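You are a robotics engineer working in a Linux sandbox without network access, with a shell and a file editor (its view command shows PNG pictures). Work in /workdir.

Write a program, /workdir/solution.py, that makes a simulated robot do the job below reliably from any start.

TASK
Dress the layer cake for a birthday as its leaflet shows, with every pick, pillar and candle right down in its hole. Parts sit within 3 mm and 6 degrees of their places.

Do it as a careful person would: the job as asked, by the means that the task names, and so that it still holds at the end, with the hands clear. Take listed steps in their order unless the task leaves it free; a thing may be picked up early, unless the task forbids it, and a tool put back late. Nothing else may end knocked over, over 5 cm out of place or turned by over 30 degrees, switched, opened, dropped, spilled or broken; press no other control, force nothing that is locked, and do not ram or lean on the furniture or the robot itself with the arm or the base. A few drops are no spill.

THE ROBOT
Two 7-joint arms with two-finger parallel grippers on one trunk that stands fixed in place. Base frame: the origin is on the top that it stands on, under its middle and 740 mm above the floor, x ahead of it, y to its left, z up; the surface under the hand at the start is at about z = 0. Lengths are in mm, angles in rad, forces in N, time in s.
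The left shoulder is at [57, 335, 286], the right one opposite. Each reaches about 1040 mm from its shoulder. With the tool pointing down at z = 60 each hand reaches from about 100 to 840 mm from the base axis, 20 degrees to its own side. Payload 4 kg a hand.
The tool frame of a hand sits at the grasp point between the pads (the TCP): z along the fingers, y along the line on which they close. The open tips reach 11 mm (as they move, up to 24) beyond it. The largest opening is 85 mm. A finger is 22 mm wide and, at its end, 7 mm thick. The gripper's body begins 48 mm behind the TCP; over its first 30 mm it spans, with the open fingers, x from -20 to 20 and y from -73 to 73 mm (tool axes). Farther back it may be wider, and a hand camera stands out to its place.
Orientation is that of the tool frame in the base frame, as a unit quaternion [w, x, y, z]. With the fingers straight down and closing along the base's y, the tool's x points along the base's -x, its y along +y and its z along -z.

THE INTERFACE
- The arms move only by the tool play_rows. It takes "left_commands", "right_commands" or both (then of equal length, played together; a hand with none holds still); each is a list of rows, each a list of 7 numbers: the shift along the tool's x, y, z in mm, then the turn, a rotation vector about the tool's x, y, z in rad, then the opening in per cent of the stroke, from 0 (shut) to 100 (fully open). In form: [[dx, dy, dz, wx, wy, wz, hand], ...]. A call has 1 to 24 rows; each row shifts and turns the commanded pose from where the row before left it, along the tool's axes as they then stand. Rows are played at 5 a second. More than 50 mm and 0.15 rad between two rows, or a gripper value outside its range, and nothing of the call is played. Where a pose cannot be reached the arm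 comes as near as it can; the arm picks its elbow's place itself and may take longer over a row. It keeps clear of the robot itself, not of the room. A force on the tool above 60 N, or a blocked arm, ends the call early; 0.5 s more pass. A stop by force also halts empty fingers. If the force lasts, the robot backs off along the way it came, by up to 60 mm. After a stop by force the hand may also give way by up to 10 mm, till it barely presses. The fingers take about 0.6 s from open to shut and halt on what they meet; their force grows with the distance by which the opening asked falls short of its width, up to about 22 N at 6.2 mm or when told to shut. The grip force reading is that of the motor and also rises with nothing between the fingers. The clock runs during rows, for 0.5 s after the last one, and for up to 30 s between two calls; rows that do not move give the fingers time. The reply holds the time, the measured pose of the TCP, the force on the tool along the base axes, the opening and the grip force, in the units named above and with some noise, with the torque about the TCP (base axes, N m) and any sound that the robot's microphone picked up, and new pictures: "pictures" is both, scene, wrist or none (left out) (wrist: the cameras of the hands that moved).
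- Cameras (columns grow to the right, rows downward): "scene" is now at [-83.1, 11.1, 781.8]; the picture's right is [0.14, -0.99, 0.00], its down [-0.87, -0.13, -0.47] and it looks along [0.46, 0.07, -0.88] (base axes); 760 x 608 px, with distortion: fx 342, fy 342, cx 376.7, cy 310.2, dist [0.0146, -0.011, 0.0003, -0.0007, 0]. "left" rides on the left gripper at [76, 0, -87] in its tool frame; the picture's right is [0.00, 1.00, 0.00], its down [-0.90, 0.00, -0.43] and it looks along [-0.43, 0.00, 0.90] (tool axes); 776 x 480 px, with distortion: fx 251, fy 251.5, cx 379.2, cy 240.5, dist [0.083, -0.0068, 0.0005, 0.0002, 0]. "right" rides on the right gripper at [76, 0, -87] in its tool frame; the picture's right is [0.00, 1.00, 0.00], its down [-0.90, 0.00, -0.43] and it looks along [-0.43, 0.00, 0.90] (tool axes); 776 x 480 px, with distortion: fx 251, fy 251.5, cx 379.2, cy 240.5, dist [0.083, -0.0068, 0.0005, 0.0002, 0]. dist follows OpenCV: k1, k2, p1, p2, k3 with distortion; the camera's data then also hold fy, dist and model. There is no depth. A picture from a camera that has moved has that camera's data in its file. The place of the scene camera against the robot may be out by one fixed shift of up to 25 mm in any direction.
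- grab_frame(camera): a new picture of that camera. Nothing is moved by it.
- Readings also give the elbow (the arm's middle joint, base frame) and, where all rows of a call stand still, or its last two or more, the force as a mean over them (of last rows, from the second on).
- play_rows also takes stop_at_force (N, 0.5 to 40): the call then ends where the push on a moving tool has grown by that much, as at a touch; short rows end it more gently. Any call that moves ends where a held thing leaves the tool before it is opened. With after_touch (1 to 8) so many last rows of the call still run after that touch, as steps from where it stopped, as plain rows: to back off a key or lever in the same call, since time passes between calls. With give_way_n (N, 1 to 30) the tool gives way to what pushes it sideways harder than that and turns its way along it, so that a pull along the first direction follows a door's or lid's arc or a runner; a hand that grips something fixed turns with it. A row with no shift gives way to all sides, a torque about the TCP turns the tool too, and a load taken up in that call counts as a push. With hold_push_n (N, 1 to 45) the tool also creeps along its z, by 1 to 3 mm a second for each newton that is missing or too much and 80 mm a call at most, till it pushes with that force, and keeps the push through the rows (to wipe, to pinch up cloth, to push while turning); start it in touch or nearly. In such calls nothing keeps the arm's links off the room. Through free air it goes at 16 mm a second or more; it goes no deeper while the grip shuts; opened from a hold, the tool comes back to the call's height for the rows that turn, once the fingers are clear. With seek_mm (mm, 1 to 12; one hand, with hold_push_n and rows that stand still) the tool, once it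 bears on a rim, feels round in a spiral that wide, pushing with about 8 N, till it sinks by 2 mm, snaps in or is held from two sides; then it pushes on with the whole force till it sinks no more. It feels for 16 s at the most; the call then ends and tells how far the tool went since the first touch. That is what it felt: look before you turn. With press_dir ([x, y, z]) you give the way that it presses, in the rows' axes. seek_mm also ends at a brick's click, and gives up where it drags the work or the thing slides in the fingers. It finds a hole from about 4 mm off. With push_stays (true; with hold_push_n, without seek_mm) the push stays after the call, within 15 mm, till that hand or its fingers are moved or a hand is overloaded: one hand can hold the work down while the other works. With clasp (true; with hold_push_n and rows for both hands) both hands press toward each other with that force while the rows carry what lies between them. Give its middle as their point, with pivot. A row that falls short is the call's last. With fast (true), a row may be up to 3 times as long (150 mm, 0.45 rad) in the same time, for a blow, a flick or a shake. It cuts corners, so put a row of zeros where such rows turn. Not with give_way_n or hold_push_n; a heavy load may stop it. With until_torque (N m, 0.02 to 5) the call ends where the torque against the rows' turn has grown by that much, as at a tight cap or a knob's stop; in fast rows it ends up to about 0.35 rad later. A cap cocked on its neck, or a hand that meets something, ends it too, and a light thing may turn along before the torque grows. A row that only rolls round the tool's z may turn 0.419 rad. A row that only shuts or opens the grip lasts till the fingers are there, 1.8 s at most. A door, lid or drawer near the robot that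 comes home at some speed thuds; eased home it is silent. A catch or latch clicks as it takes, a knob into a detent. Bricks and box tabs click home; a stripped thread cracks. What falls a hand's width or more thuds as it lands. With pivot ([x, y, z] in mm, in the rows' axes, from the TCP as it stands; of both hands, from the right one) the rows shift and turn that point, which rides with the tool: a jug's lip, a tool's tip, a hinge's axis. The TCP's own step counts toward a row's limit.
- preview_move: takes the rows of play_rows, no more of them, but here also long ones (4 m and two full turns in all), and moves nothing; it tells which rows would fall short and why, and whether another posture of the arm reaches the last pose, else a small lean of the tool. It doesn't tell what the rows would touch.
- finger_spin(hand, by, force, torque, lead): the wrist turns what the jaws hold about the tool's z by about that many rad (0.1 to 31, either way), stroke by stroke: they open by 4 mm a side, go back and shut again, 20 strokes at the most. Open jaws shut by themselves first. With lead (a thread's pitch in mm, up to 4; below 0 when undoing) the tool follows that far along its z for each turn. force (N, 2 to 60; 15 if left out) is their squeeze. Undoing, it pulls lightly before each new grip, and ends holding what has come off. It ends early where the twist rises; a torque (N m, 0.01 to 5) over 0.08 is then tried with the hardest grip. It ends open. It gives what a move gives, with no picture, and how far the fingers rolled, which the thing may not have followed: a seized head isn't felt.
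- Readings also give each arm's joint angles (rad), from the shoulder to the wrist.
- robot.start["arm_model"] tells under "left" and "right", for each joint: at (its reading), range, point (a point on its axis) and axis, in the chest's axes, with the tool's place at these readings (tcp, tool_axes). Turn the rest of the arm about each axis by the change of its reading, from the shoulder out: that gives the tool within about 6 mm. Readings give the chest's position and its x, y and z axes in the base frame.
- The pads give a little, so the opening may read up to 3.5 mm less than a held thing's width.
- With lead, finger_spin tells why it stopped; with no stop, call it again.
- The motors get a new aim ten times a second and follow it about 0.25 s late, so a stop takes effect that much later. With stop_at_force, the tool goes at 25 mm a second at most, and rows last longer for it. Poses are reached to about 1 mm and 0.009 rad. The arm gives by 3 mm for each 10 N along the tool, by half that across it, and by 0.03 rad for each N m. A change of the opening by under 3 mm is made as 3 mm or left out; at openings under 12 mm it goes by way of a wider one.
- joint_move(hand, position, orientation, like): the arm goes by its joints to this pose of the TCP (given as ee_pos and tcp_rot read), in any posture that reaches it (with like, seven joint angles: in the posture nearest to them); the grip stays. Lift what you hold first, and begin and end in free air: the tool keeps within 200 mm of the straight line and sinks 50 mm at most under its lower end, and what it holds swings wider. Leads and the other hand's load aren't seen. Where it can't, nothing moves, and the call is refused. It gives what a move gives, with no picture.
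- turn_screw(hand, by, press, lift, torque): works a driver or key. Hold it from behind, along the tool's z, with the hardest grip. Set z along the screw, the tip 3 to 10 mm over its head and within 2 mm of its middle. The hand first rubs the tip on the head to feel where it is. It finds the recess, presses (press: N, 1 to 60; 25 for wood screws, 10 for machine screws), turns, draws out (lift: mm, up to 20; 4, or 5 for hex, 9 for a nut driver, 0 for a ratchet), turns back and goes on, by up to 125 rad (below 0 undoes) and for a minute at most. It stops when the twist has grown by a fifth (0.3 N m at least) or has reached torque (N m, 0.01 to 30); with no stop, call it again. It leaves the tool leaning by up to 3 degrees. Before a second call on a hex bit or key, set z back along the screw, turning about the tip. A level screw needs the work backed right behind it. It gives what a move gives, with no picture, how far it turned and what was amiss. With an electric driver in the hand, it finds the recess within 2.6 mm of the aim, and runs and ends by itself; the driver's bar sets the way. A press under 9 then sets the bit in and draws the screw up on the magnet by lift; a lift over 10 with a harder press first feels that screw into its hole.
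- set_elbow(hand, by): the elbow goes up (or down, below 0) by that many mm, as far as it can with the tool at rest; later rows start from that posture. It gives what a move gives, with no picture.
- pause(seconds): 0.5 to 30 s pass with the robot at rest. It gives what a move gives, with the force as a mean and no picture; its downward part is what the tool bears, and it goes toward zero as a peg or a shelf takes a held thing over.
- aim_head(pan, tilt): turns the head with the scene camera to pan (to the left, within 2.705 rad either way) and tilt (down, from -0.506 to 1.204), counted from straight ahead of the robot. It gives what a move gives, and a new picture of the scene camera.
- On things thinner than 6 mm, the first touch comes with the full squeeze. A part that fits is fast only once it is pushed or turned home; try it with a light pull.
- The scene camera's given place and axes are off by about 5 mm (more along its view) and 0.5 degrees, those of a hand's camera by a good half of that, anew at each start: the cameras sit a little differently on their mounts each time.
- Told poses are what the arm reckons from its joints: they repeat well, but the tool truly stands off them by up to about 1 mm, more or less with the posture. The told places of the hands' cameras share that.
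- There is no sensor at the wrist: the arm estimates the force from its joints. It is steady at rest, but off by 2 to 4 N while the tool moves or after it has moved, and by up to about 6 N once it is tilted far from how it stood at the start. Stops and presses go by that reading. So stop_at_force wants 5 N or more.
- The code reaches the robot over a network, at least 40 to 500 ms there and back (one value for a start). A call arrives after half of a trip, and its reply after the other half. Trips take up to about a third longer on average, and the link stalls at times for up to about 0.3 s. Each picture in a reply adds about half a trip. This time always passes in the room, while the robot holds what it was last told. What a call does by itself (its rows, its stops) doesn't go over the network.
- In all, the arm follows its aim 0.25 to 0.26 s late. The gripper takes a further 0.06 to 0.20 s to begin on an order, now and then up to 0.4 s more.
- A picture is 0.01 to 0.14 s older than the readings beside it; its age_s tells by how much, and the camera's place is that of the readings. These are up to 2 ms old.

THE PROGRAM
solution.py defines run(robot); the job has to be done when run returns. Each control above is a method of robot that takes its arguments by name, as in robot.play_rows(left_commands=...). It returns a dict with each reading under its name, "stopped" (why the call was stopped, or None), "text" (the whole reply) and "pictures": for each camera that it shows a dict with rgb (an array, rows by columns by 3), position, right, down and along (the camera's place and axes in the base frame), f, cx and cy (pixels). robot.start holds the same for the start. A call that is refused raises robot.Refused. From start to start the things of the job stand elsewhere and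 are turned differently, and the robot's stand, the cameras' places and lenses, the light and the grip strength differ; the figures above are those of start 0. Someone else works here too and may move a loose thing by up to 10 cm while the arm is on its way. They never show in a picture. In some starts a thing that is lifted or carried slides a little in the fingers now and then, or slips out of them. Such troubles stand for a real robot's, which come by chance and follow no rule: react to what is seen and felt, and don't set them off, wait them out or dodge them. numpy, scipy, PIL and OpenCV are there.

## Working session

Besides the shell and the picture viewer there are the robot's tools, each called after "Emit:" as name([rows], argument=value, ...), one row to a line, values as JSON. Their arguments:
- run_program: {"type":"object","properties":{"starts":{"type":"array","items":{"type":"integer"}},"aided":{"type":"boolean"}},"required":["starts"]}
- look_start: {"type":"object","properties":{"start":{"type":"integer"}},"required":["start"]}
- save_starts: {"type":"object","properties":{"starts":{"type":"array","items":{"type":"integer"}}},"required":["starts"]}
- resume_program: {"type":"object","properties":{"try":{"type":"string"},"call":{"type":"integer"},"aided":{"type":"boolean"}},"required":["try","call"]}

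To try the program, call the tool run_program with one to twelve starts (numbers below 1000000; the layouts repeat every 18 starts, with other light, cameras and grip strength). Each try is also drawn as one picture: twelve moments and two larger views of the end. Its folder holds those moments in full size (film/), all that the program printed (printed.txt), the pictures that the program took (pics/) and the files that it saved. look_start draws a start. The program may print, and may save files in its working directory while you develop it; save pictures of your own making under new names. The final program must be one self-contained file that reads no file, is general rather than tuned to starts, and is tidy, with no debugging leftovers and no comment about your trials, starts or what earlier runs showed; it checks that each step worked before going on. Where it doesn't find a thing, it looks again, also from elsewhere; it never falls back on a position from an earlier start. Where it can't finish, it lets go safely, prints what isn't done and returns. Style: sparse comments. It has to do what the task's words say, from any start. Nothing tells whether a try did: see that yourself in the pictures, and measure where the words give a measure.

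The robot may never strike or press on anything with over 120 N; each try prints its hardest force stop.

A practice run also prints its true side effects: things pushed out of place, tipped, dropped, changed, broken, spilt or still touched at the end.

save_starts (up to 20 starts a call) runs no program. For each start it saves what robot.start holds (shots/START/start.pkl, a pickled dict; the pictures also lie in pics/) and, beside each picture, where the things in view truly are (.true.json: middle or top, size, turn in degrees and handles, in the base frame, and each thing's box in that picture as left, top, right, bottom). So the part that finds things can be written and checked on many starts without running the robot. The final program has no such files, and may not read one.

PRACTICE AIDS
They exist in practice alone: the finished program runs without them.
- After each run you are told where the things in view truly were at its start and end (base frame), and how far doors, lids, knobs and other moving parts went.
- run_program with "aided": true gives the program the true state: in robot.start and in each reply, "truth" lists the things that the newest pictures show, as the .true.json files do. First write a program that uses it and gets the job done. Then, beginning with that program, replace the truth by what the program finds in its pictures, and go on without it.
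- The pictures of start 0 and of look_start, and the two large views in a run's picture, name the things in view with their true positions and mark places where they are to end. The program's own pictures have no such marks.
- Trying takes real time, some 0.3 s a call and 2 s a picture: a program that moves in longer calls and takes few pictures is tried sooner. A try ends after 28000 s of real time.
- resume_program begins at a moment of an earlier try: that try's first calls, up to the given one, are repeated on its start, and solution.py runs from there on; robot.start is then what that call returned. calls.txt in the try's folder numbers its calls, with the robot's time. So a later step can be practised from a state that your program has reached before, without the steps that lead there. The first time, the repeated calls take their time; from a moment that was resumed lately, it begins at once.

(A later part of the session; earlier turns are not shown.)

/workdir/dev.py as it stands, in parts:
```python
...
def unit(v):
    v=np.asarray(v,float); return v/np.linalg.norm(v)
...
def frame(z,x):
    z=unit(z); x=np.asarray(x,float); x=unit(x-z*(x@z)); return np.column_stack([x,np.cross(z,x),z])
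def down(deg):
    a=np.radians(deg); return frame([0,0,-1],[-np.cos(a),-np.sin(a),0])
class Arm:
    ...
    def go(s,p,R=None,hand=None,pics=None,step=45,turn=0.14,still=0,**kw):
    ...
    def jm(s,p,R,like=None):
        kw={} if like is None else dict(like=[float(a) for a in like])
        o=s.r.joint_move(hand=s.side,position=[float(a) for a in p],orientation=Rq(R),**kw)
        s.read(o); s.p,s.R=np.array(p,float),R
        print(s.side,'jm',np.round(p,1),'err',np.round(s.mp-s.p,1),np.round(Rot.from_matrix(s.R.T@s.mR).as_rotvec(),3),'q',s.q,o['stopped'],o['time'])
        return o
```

View /workdir/v/a.png

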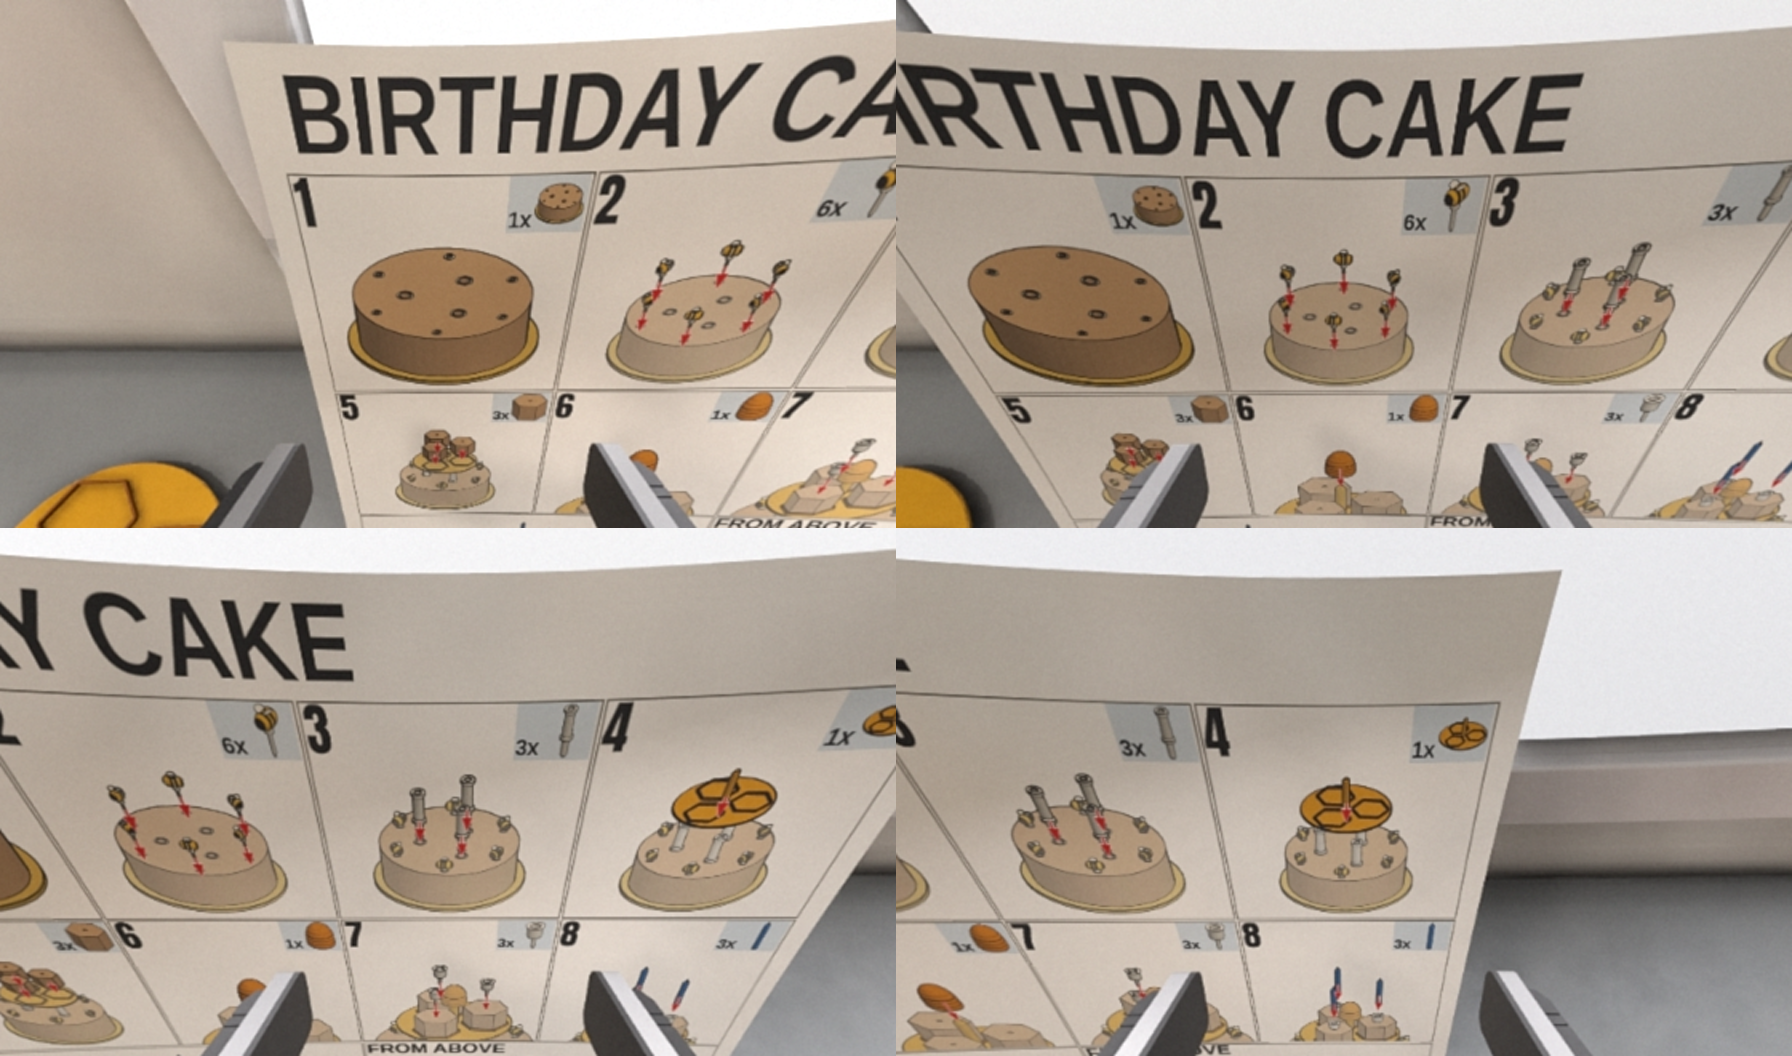

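View /workdir/v/b.png

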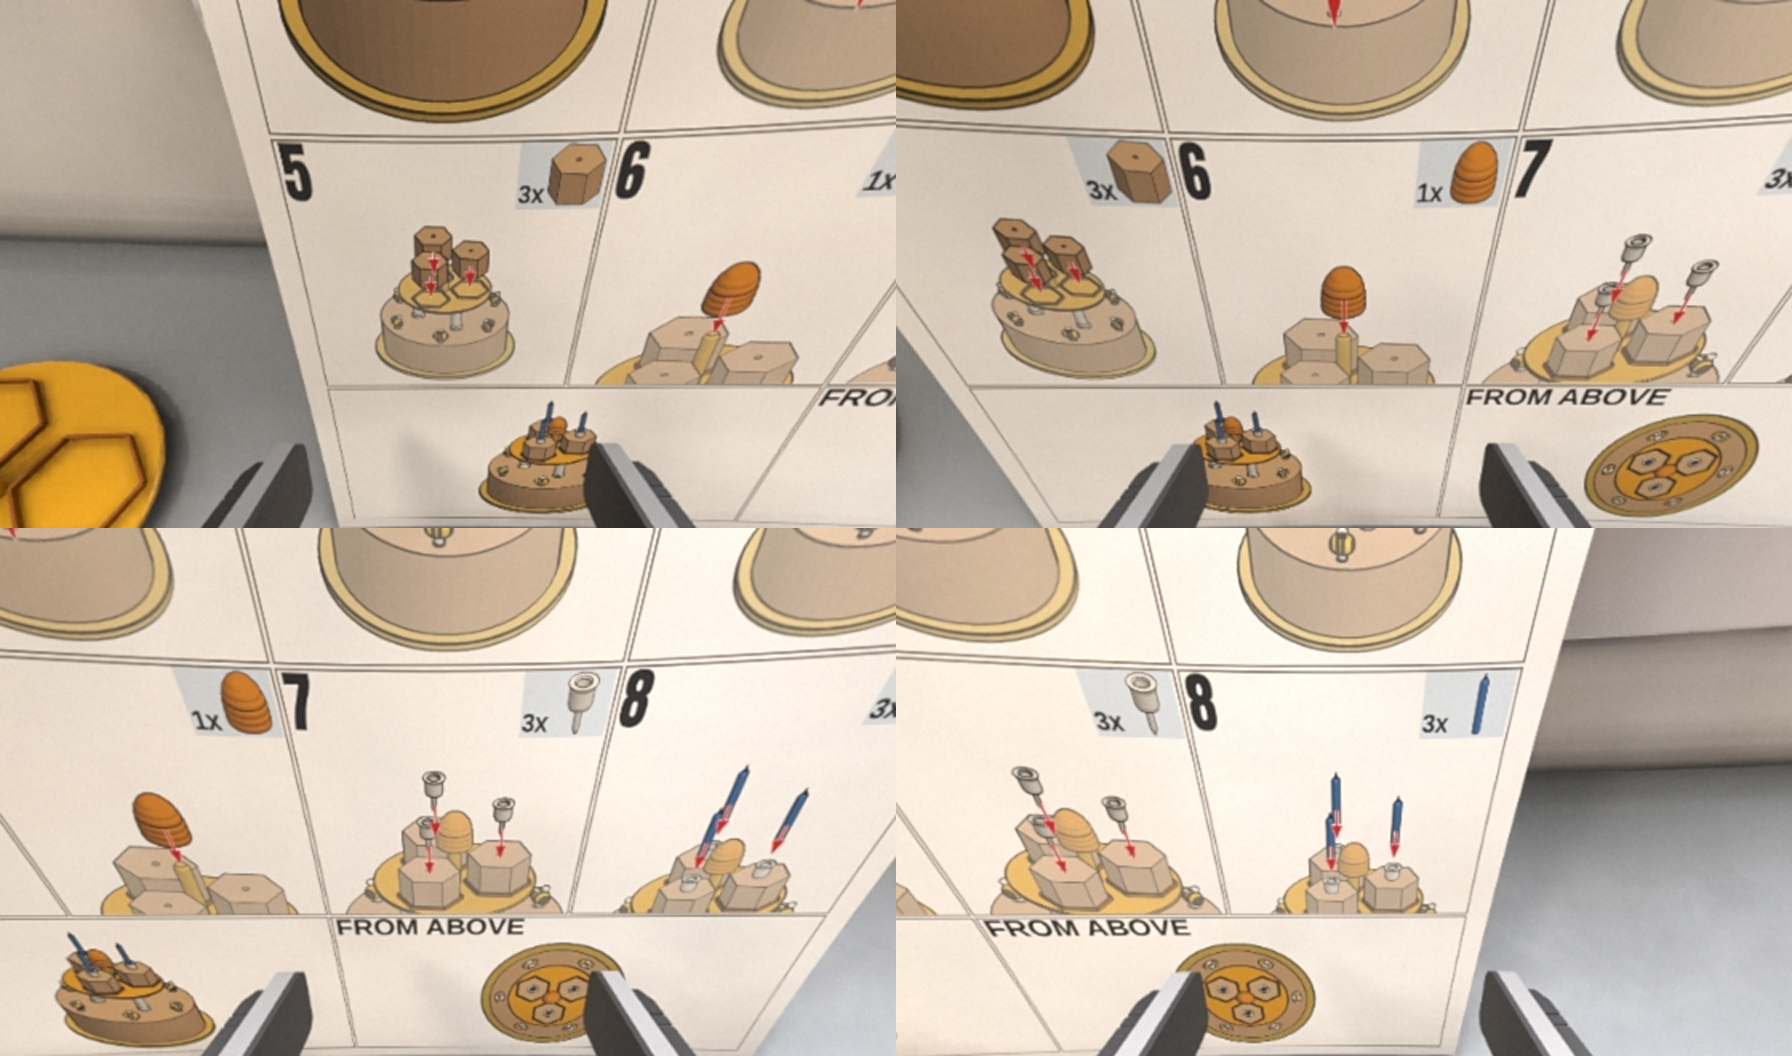

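```bash
cd /workdir; cat > geo.py <<'EOF'
import numpy as np, cv2, json
class Cam:
    def __init__(s,d,rgb=None):
        s.p=np.array(d['position'],float); R=np.column_stack([d['right'],d['down'],d['along']]); u,_,vt=np.linalg.svd(R); s.R=u@vt
        s.K=np.array([[d['f'],0,d['cx']],[0,d['fy'],d['cy']],[0,0,1.]]); s.D=np.array(d['dist'],float); s.rgb=d.get('rgb',rgb)
    def ray(s,uv):
        uv=np.asarray(uv,float); n=cv2.undistortPointsIter(uv.reshape(-1,1,2),s.K,s.D,None,None,(3,40,1e-6)).reshape(-1,2)
        d=np.column_stack([n,np.ones(len(n))])@s.R.T; d/=np.linalg.norm(d,axis=1)[:,None]
        return d.reshape(uv.shape[:-1]+(3,))
    def proj(s,P):
        P=np.asarray(P,float); c=(P-s.p)@s.R; z=np.maximum(c[...,2],1e-3); x,y=c[...,0]/z,c[...,1]/z; r=np.minimum(x*x+y*y,6); k1,k2,p1,p2,k3=s.D
        g=1+k1*r+k2*r*r+k3*r**3
        return np.stack([s.K[0,0]*(x*g+2*p1*x*y+p2*(r+2*x*x))+s.K[0,2], s.K[1,1]*(y*g+p1*(r+2*y*y)+2*p2*x*y)+s.K[1,2]],-1)
    def at(s,uv,z):
        d=s.ray(uv); return s.p+d*((z-s.p[2])/d[...,2:3])
    def rect(s,o,ex,ey,w,h,k,interp=cv2.INTER_CUBIC):
        a=(np.arange(int(w*k))+.5)/k-w/2; b=(np.arange(int(h*k))+.5)/k-h/2
        P=np.asarray(o,float)+a[None,:,None]*np.asarray(ex,float)+b[:,None,None]*np.asarray(ey,float)
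        uv=s.proj(P).astype(np.float32); return cv2.remap(s.rgb,uv[...,0],uv[...,1],interp)
def load(f):
    return Cam(json.load(open(f+'.json')),cv2.imread(f+'.png')[...,::-1].copy())
def tri(cs,uvs):
    A=np.zeros((3,3)); b=np.zeros(3)
    for c,uv in zip(cs,uvs):
        d=c.ray(uv); M=np.eye(3)-np.outer(d,d); A+=M; b+=M@c.p
    return np.linalg.solve(A,b)
def show(name,ims,cols=3):
    h=max(i.shape[0] for i in ims); w=max(i.shape[1] for i in ims)
    ims=[cv2.copyMakeBorder(i if i.ndim==3 else np.dstack([i]*3),0,h-i.shape[0]+2,0,w-i.shape[1]+2,cv2.BORDER_CONSTANT) for i in ims]
    while len(ims)%cols: ims.append(np.zeros_like(ims[0]))
    cv2.imwrite(f'/workdir/v/{name}.png',np.vstack([np.hstack(ims[j:j+cols]) for j in range(0,len(ims),cols)])[...,::-1])
EOF
python3 -c "
from geo import *
c={f:load(f'runs/003_start0/pics/{f}_left') for f in ['005','006','007','009','013','014','015','016']}
u=lambda x,y:((x%896)/1.6+100,(y%528)/1.6)
print(tri([c['005'],c['006']],[u(596,173),u(1185,178)]))
print(tri([c['007'],c['009']],[u(603,700),u(1195,705)]))
print(tri([c['013'],c['014']],[u(568,387),u(1210,387)]))
print(tri([c['015'],c['016']],[u(570,914),u(1213,915)]))
print(tri([c['015'],c['016']],[u(565,996),u(1248,997)]))
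print(tri([c['013'],c['014']],[u(550,470),u(1235,470)]))
"
```

```text
[676.0270309  101.18160606 234.26618691]
[ 675.80899004 -100.43902339  234.96722485]
[582.54629528 102.94013948  93.46570348]
[582.77137401 -97.78389889  94.53394147]
[ 560.69305262 -104.50998516   51.0882732 ]
[560.38993152 101.69268528  47.14097273]
```

```bash
cd /workdir; cat > solution.py <<'EOF'
import sys,os,time
sys.path.insert(0,'/workdir')
from dev import *
def run(robot):
    L,R=Arm(robot,'left'),Arm(robot,'right')
    n=np.array([-.833,0,.554]); u=np.array([.554,0,.833]); ey=np.array([0,1.,0])
    c,s=np.cos(.3),np.sin(.3)
    def leaf(A,y,sl,xd):
        Rl=frame(-n*c-xd*s,xd)
        t=np.array([520,y,0])+u*sl
        p=t+n*24-xd*72
        A.go(p+n*60+[0,0,60],Rl,hand=70); A.go(p,Rl,pics='wrist'); A.go(p+n*60+[0,0,60],Rl)
    L.go([400,420,300],down(0))
    R.go([450,-150,300],down(-90))
    leaf(R,-104,62,ey)
    leaf(R,103,62,ey)
    leaf(R,55,225,ey)
    leaf(R,-45,225,ey)
    R.go([400,-200,300],down(-45))
    R.go([400,-250,250],down(0),hand=100)
    R.go([470,-283,40],down(0),pics='wrist')
    R.go([470,-283,150],down(0))
    R.go([490,-166,90],down(0),pics='wrist')
    R.go([490,-166,150],down(0))
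    R.go([310,-297,150],down(0))
    R.go([310,-297,25],down(0),pics='wrist')
    R.go([310,-297,150],down(0))
    R.go([240,-220,70],down(0),pics='wrist')
    R.go([240,-220,200],down(0))
    R.go([430,-20,200],down(-60))
    R.go([470,-10,100],down(-90),pics='wrist')
    R.go([430,-20,200],down(-60))
    R.go([400,-350,300],down(0))
    L.go([400,60,250],down(0))
    L.go([400,60,150],down(0),pics='wrist')
    L.go([400,60,100],down(0),pics='wrist')
    L.go([400,270,150],down(0))
    L.go([455,270,30],down(0),pics='wrist')
    L.go([455,270,150],down(0))
    L.go([340,314,120],down(0),pics='wrist')
    L.go([610,385,120],down(0),pics='wrist')
    L.go([400,470,150],down(0))
    L.go([400,470,30],down(0),pics='wrist')
    L.go([400,470,150],down(0))
    L.go([250,102,200],down(-90))
    L.go([170,50,30],down(-90),pics='wrist')
    L.go([170,-20,30],down(-90),pics='wrist')
    L.go([170,-20,200],down(-90))
EOF
```

```text
(no output)
```

Emit:
run_program(starts=[0])

```text
start 0: the program ran to its end; ended at 84 s after 44 calls; force stops 2, the hardest at 63 N; side effects: none; picture: runs/004_start0/film.png
truly, at the start (base frame, mm): layer cake middle [335.0, 60.0, 39.0], turned -90.0 degrees; cake pillar middle [281.0, 478.0, 11.0], turned -116.0 degrees; cake pillar middle [307.0, 314.0, 50.0], turned -94.0 degrees; cake pillar middle [387.0, 270.0, 11.0], turned 38.0 degrees; honeycomb plate middle [560.0, 385.0, 37.0], turned -119.0 degrees; hexagon cake middle [262.0, -119.0, 18.0], turned -102.0 degrees; candle holder middle [244.0, -297.0, 8.0], turned 180.0 degrees; birthday candle middle [436.0, -116.0, 36.0], turned -100.0 degrees; hexagon cake middle [146.0, -93.0, 18.0], turned -114.0 degrees; candle holder middle [409.0,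 -283.0, 8.0], turned -93.0 degrees; birthday candle middle [427.0, -166.0, 36.0], turned -100.0 degrees; hexagon cake middle [164.0, -220.0, 18.0], turned 29.0 degrees; candle holder middle [202.0, -346.0, 8.0], turned 116.0 degrees; birthday candle middle [418.0, -215.0, 36.0], turned -100.0 degrees; sugar bee middle [175.0, 102.0, 8.0], turned -122.0 degrees; sugar bee middle [248.0, 524.0, 8.0], turned -68.0 degrees
truly, at the end (base frame, mm): layer cake middle [283.0, 15.0, 37.0], turned -79.0 degrees; cake pillar middle [281.0, 478.0, 11.0], turned -116.0 degrees; cake pillar middle [307.0, 314.0, 50.0], turned -94.0 degrees; cake pillar middle [387.0, 270.0, 11.0], turned 38.0 degrees; honeycomb plate middle [560.0, 385.0, 37.0], turned -119.0 degrees; hexagon cake middle [255.0, -132.0, 18.0], turned -106.0 degrees; candle holder middle [244.0, -297.0, 8.0], turned 180.0 degrees; birthday candle middle [436.0, -117.0, 36.0], turned -100.0 degrees; hexagon cake middle [146.0, -93.0, 18.0], turned -114.0 degrees; candle holder middle [409.0, -283.0, 8.0], turned -93.0 degrees; birthday candle middle [426.0, -167.0, 36.0], turned -93.0 degrees; hexagon cake middle [164.0, -220.0, 18.0], turned 29.0 degrees; candle holder middle [202.0, -346.0, 8.0], turned 116.0 degrees; birthday candle middle [418.0, -215.0, 36.0], turned -100.0 degrees; sugar bee middle [167.0, 106.0, 6.0], turned -124.0 degrees; sugar bee middle [248.0, 524.0, 8.0], turned -68.0 degrees
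0.9] [ 0.008 -0.018 -0.01 ] w 85.1 f [-0.4  1.6 -0.3] q [-1.016, 0.85, -1.908, 1.714, 0.819, 1.717, 2.265] None
left go [400  60 250] err [ 1.   0.2 -0.1] [-0.002  0.    -0.002] w 85.1 f [-1.   0.1 -0.3] q [-0.044, 0.63, -1.189, 1.588, 0.597, 1.335, 1.916] None
left go [400  60 150] err [ 0.7  0.3 -0.9] [-0.002  0.002 -0.002] w 85.1 f [0.7 0.1 1.3] q [0.016, 0.744, -1.068, 1.761, 0.73, 1.094, 1.805] None
left go [400  60 100] err [ 1.   1.5 -0.7] [-0.002  0.002 -0.002] w 85.1 f [-0.4  0.1  0.9] q [0.056, 0.81, -0.99, 1.82, 0.815, 0.984, 1.742] None
left go [400 270 150] err [ 0.7 -0.6 -0.4] [-0.002  0.    -0.002] w 85.1 f [ 0.7  0.9 -0.5] q [-0.654, 0.641, -1.223, 2.04, 0.735, 0.998, 2.192] None
left go [455 270  30] err [ 0.3  0.8 -0.2] [-0.002  0.    -0.002] w 85.1 f [ 0.4 -0.3  0.6] q [-0.452, 0.908, -0.932, 1.99, 1.04, 0.826, 2.04] None
left go [455 270 150] err [-0.2  0.9 -0.6] [ 0.     0.    -0.002] w 85.1 f [ 0.4  0.7 -0.4] q [-0.586, 0.721, -1.159, 1.878, 0.761, 1.072, 2.255] None
left go [340 314 120] err [ 0.4  0.1 -0.2] [-0.002  0.002 -0.002] w 85.1 f [ 0.5 -0.1  0.6] q [-0.84, 0.599, -1.246, 2.274, 0.805, 0.836, 2.185] None
left go [610 385 120] err [0.  0.4 0.4] [-0.002  0.    -0.002] w 85.1 f [ 0.   0.4 -0.4] q [-0.586, 0.995, -1.035, 1.354, 0.859, 1.265, 2.649] None
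left go [400 470 150] err [ 1.  -0.1  0.1] [ 0.     0.002 -0.002] w 85.1 f [ 0.1 -1.   1.2] q [-1.203, 0.723, -1.265, 1.972, 0.801, 1.077, 2.714] None
left go [400 470  30] err [ 0.5  1.2 -0.5] [-0.002  0.    -0.002] w 85.1 f [ 0.1 -0.2  1. ] q [-1.037, 0.901, -0.979, 2.093, 1.112, 0.813, 2.48] None
left go [400 470 150] err [-0.2  0.7  0.1] [-0.002 -0.002 -0.002] w 85.1 f [ 0.   0.1 -0.3] q [-1.206, 0.717, -1.262, 1.976, 0.798, 1.068, 2.719] None
left go [250 102 200] err [ 0.5 -0.1 -0.6] [-0.     0.003  0.   ] w 85.1 f [0.  0.2 0. ] q [-0.161, 0.784, -1.709, 2.089, 0.81, 1.304, 2.836] None
left go [170  50  30] err [28.9 14.4 52.3] [-0.017  0.006 -0.008] w 86.4 f [0.  0.7 2.4] q [0.258, 0.864, -1.319, 2.267, 1.11, 0.99, 2.414] stopped in row 5 (left hand): the force on the tool passed its limit at 63 N (the readings are from after the stop); the commanded pose is now the measured one
left go [170 -20  30] err [ 5.8  0.5 14.7] [-0.04  -0.003 -0.011] w 76.2 f [ 7.1  8.7 42.7] q [0.552, 0.972, -1.161, 2.098, 1.204, 0.993, 2.286] None
left go [170 -20 200] err [ 0.1  0.1 -1.1] [-0.001 -0.004  0.   ] w 85.1 f [-0.9  0.  -0.7] q [0.37, 0.775, -1.503, 1.901, 0.815, 1.288, 2.583] None
```

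```bash
cd /workdir; grep -n "stopped" runs/004_start0/printed.txt | cut -c1-300; ls runs/004_start0/pics/*.png | xargs -n1 basename | tr '\n' ' '; python3 -c "
from geo import *
import glob
fs=sorted(glob.glob('runs/004_start0/pics/*.png'))[3:]
ims=[]
for f in fs:
    im=load(f[:-4]).rgb; cv2.putText(im,f[-13:-4],(10,460),0,1,(255,0,0),2); ims.append(cv2.resize(im,None,fx=.6,fy=.6,interpolation=cv2.INTER_AREA))
show('a',ims,4)
"
```

```text
7:right go [534.4  31.   64.9] err [ 7.   5.  18.8] [0.07  0.009 0.018] w 60.5 f [ 2.4 -0.1  2.7] q [0.873, 0.995, -0.333, 1.592, 1.478, 1.206, -0.726] stopped in row 3 (right hand): the force on the tool passed its limit at 60 N (the readings are from after the stop); the commanded pose is now the 
42:left go [170  50  30] err [28.9 14.4 52.3] [-0.017  0.006 -0.008] w 86.4 f [0.  0.7 2.4] q [0.258, 0.864, -1.319, 2.267, 1.11, 0.99, 2.414] stopped in row 5 (left hand): the force on the tool passed its limit at 63 N (the readings are from after the stop); the commanded pose is now the measured o
000_left.png 000_right.png 000_scene.png 005_right.png 008_right.png 012_right.png 016_right.png 022_right.png 024_right.png 028_right.png 031_right.png 035_right.png 040_left.png 041_left.png 044_left.png 047_left.png 048_left.png 051_left.png 055_left.png 056_left.png 
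```

View /workdir/v/a.png

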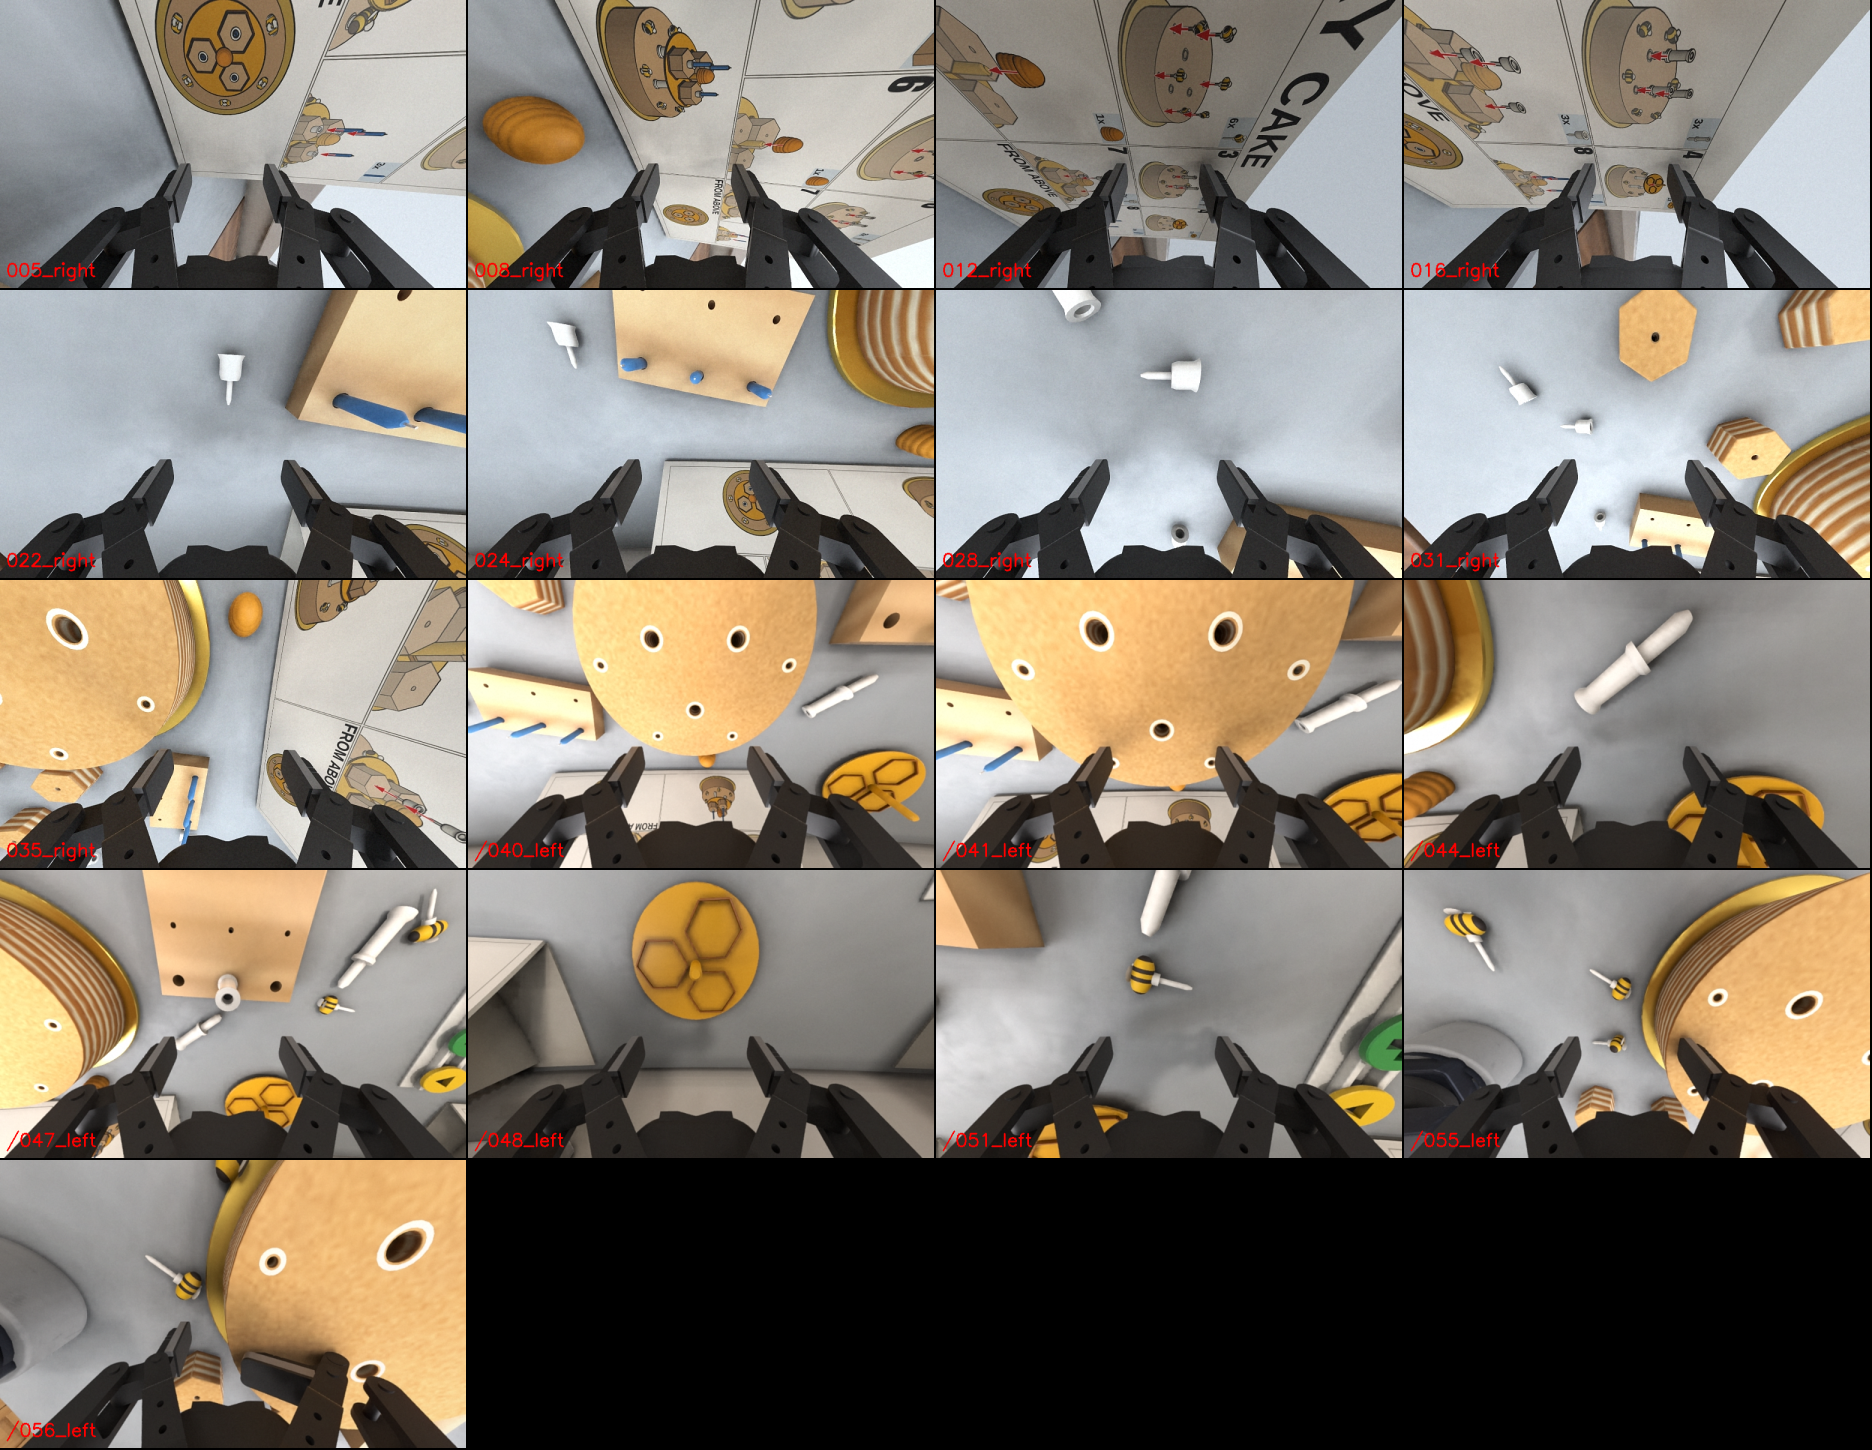

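```bash
cd /workdir; python3 -c "
from geo import *
u=np.array([.554,0,.833]); ims=[]
for f,y,s in (('005',-104,60),('008',103,60),('012',52,218),('016',-48,218)):
    c=load(f'runs/004_start0/pics/{f}_right'); im=c.rect(np.array([520,y,0])+u*s,[0,-1,0],-u,90,90,9)
    ims.append(cv2.normalize(im,None,0,300,cv2.NORM_MINMAX))
show('a',ims,2)
ims=[]
for f,x,y,w in (('051_left',325,175,80),('055_left',115,120,80),('056_left',300,195,70),('047_left',715,80,70),('028_right',390,143,70),('022_right',385,145,70),('044_left',385,135,110),('048_left',378,135,130)):
    im=load(f'runs/004_start0/pics/{f}').rgb[max(0,y-w):y+w,max(0,x-w):x+w]; ims.append(cv2.resize(im,None,fx=230/w,fy=230/w,interpolation=cv2.INTER_CUBIC))
show('b',ims,4)
"
```

```text
(no output)
```

View /workdir/v/a.png

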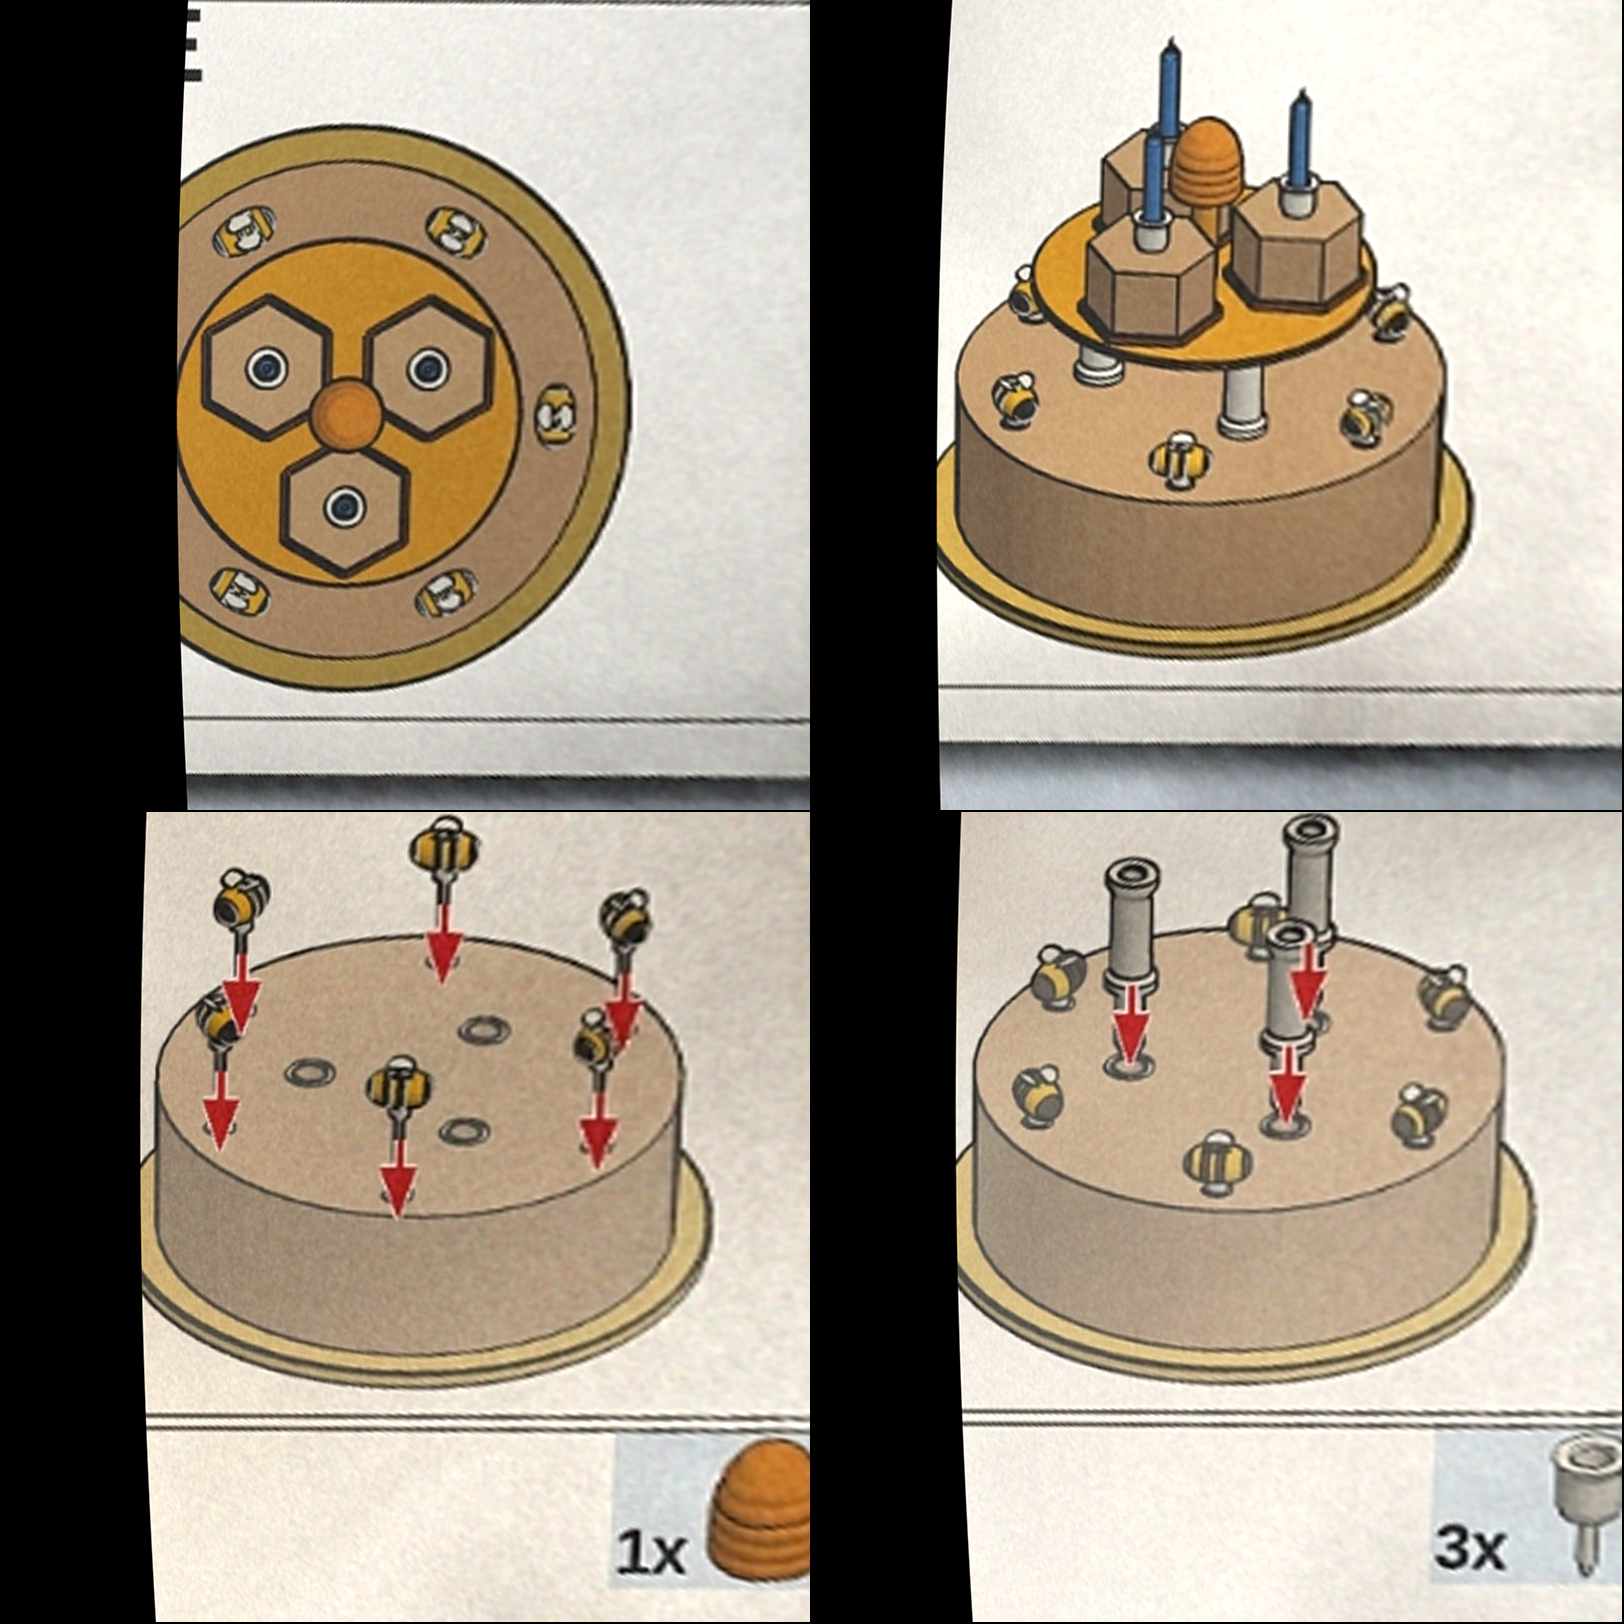

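View /workdir/v/b.png

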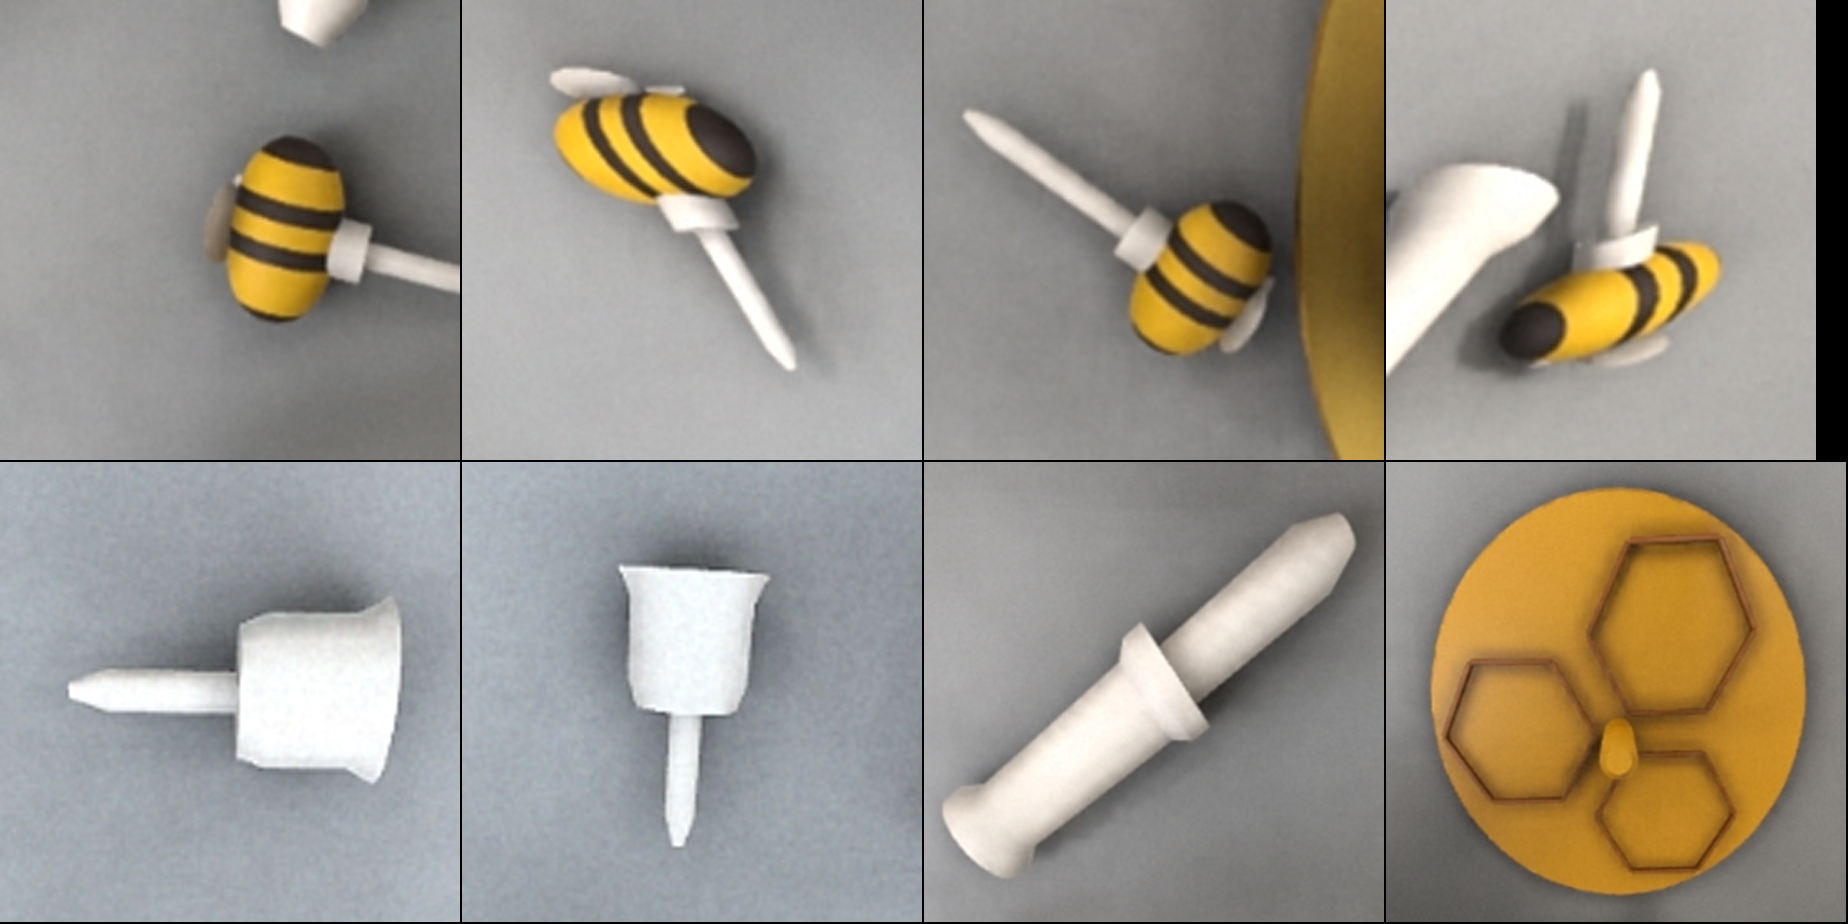

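```bash
cd /workdir; cat > solution.py <<'EOF'
import sys,os,time
sys.path.insert(0,'/workdir')
from dev import *
def tilt(R,ax,deg): return Rot.from_rotvec(unit(ax)*np.radians(deg)).as_matrix()@R
def run(robot):
    L,R=Arm(robot,'left'),Arm(robot,'right')
    log=[]
    def snap(A,tag,o=None):
        if o is None: o=robot.grab_frame(camera=A.side)
        log.append((tag,A.side,o))
    c=np.array([335,60,78.])
    for A,B,s in ((L,R,1),(R,L,-1)):
        B.go([400,-s*420,300],down(0))
        for yaw,h,tl in ((0,130,0),(0,80,0),(-60,110,0),(-120,110,0),(-180,110,0),(-90,110,30),(0,110,25),(60,110,0)):
            Rt=down(yaw)@Rot.from_rotvec([0,0,0]).as_matrix()
            Rt=Rt@Rot.from_rotvec([np.radians(tl)*(1 if s>0 else -1)*(yaw==0),-np.radians(tl)*(yaw!=0),0]).as_matrix()
            p=c-Rt[:,2]*h-Rt[:,0]*25
            snap(A,'cal',A.go(p,Rt,pics='wrist'))
        A.go([400,s*200,300],down(0))
    # right looks at left gripper
    R.go([400,-300,300],down(0))
    L.go([350,100,260],down(0))
    Rr=frame([0,0.9,0.1],[0,0,1])
    R.jm([350,-100,270],Rr)
    for w in (100,35,0):
        L.go(L.p,hand=w,still=4); snap(R,'side')
    L.go(L.p,down(-90),hand=100,still=3)
    for w in (100,35,0):
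        L.go(L.p,hand=w,still=4); snap(R,'front')
    R.go([350,-60,330],Rr); snap(R,'front')
    L.go(L.p,down(0),hand=20); snap(R,'side')
    R.go([350,-60,430],Rr); snap(R,'side')
    R.go([350,-60,240],frame([0,1,0],[0,0,1]),hand=20)
    for y in (0,20,30,40,50,56,60):
        o=R.go([350,y,245],hand=20,pics='wrist' if y in (40,60) else None); print([l for l in o['text'].split('\n') if 'short' in l or 'clear' in l])
    R.go([350,-100,260],hand=100)
    L.go([400,300,330],down(0),hand=100)
    R.jm([300,-200,300],down(0))
    R.go([250,-150,200],frame([-.6,.4,-.7],[0,0,1])) ; snap(R,'trunk')
    R.go([200,-50,150],frame([-.7,.1,-.7],[0,0,1])) ; snap(R,'trunk')
    R.go([200,-50,300],frame([-.7,.1,-.4],[0,0,1])) ; snap(R,'trunk')
    pickle.dump(log,open('log.pkl','wb'))
EOF
```

```text
(no output)
```

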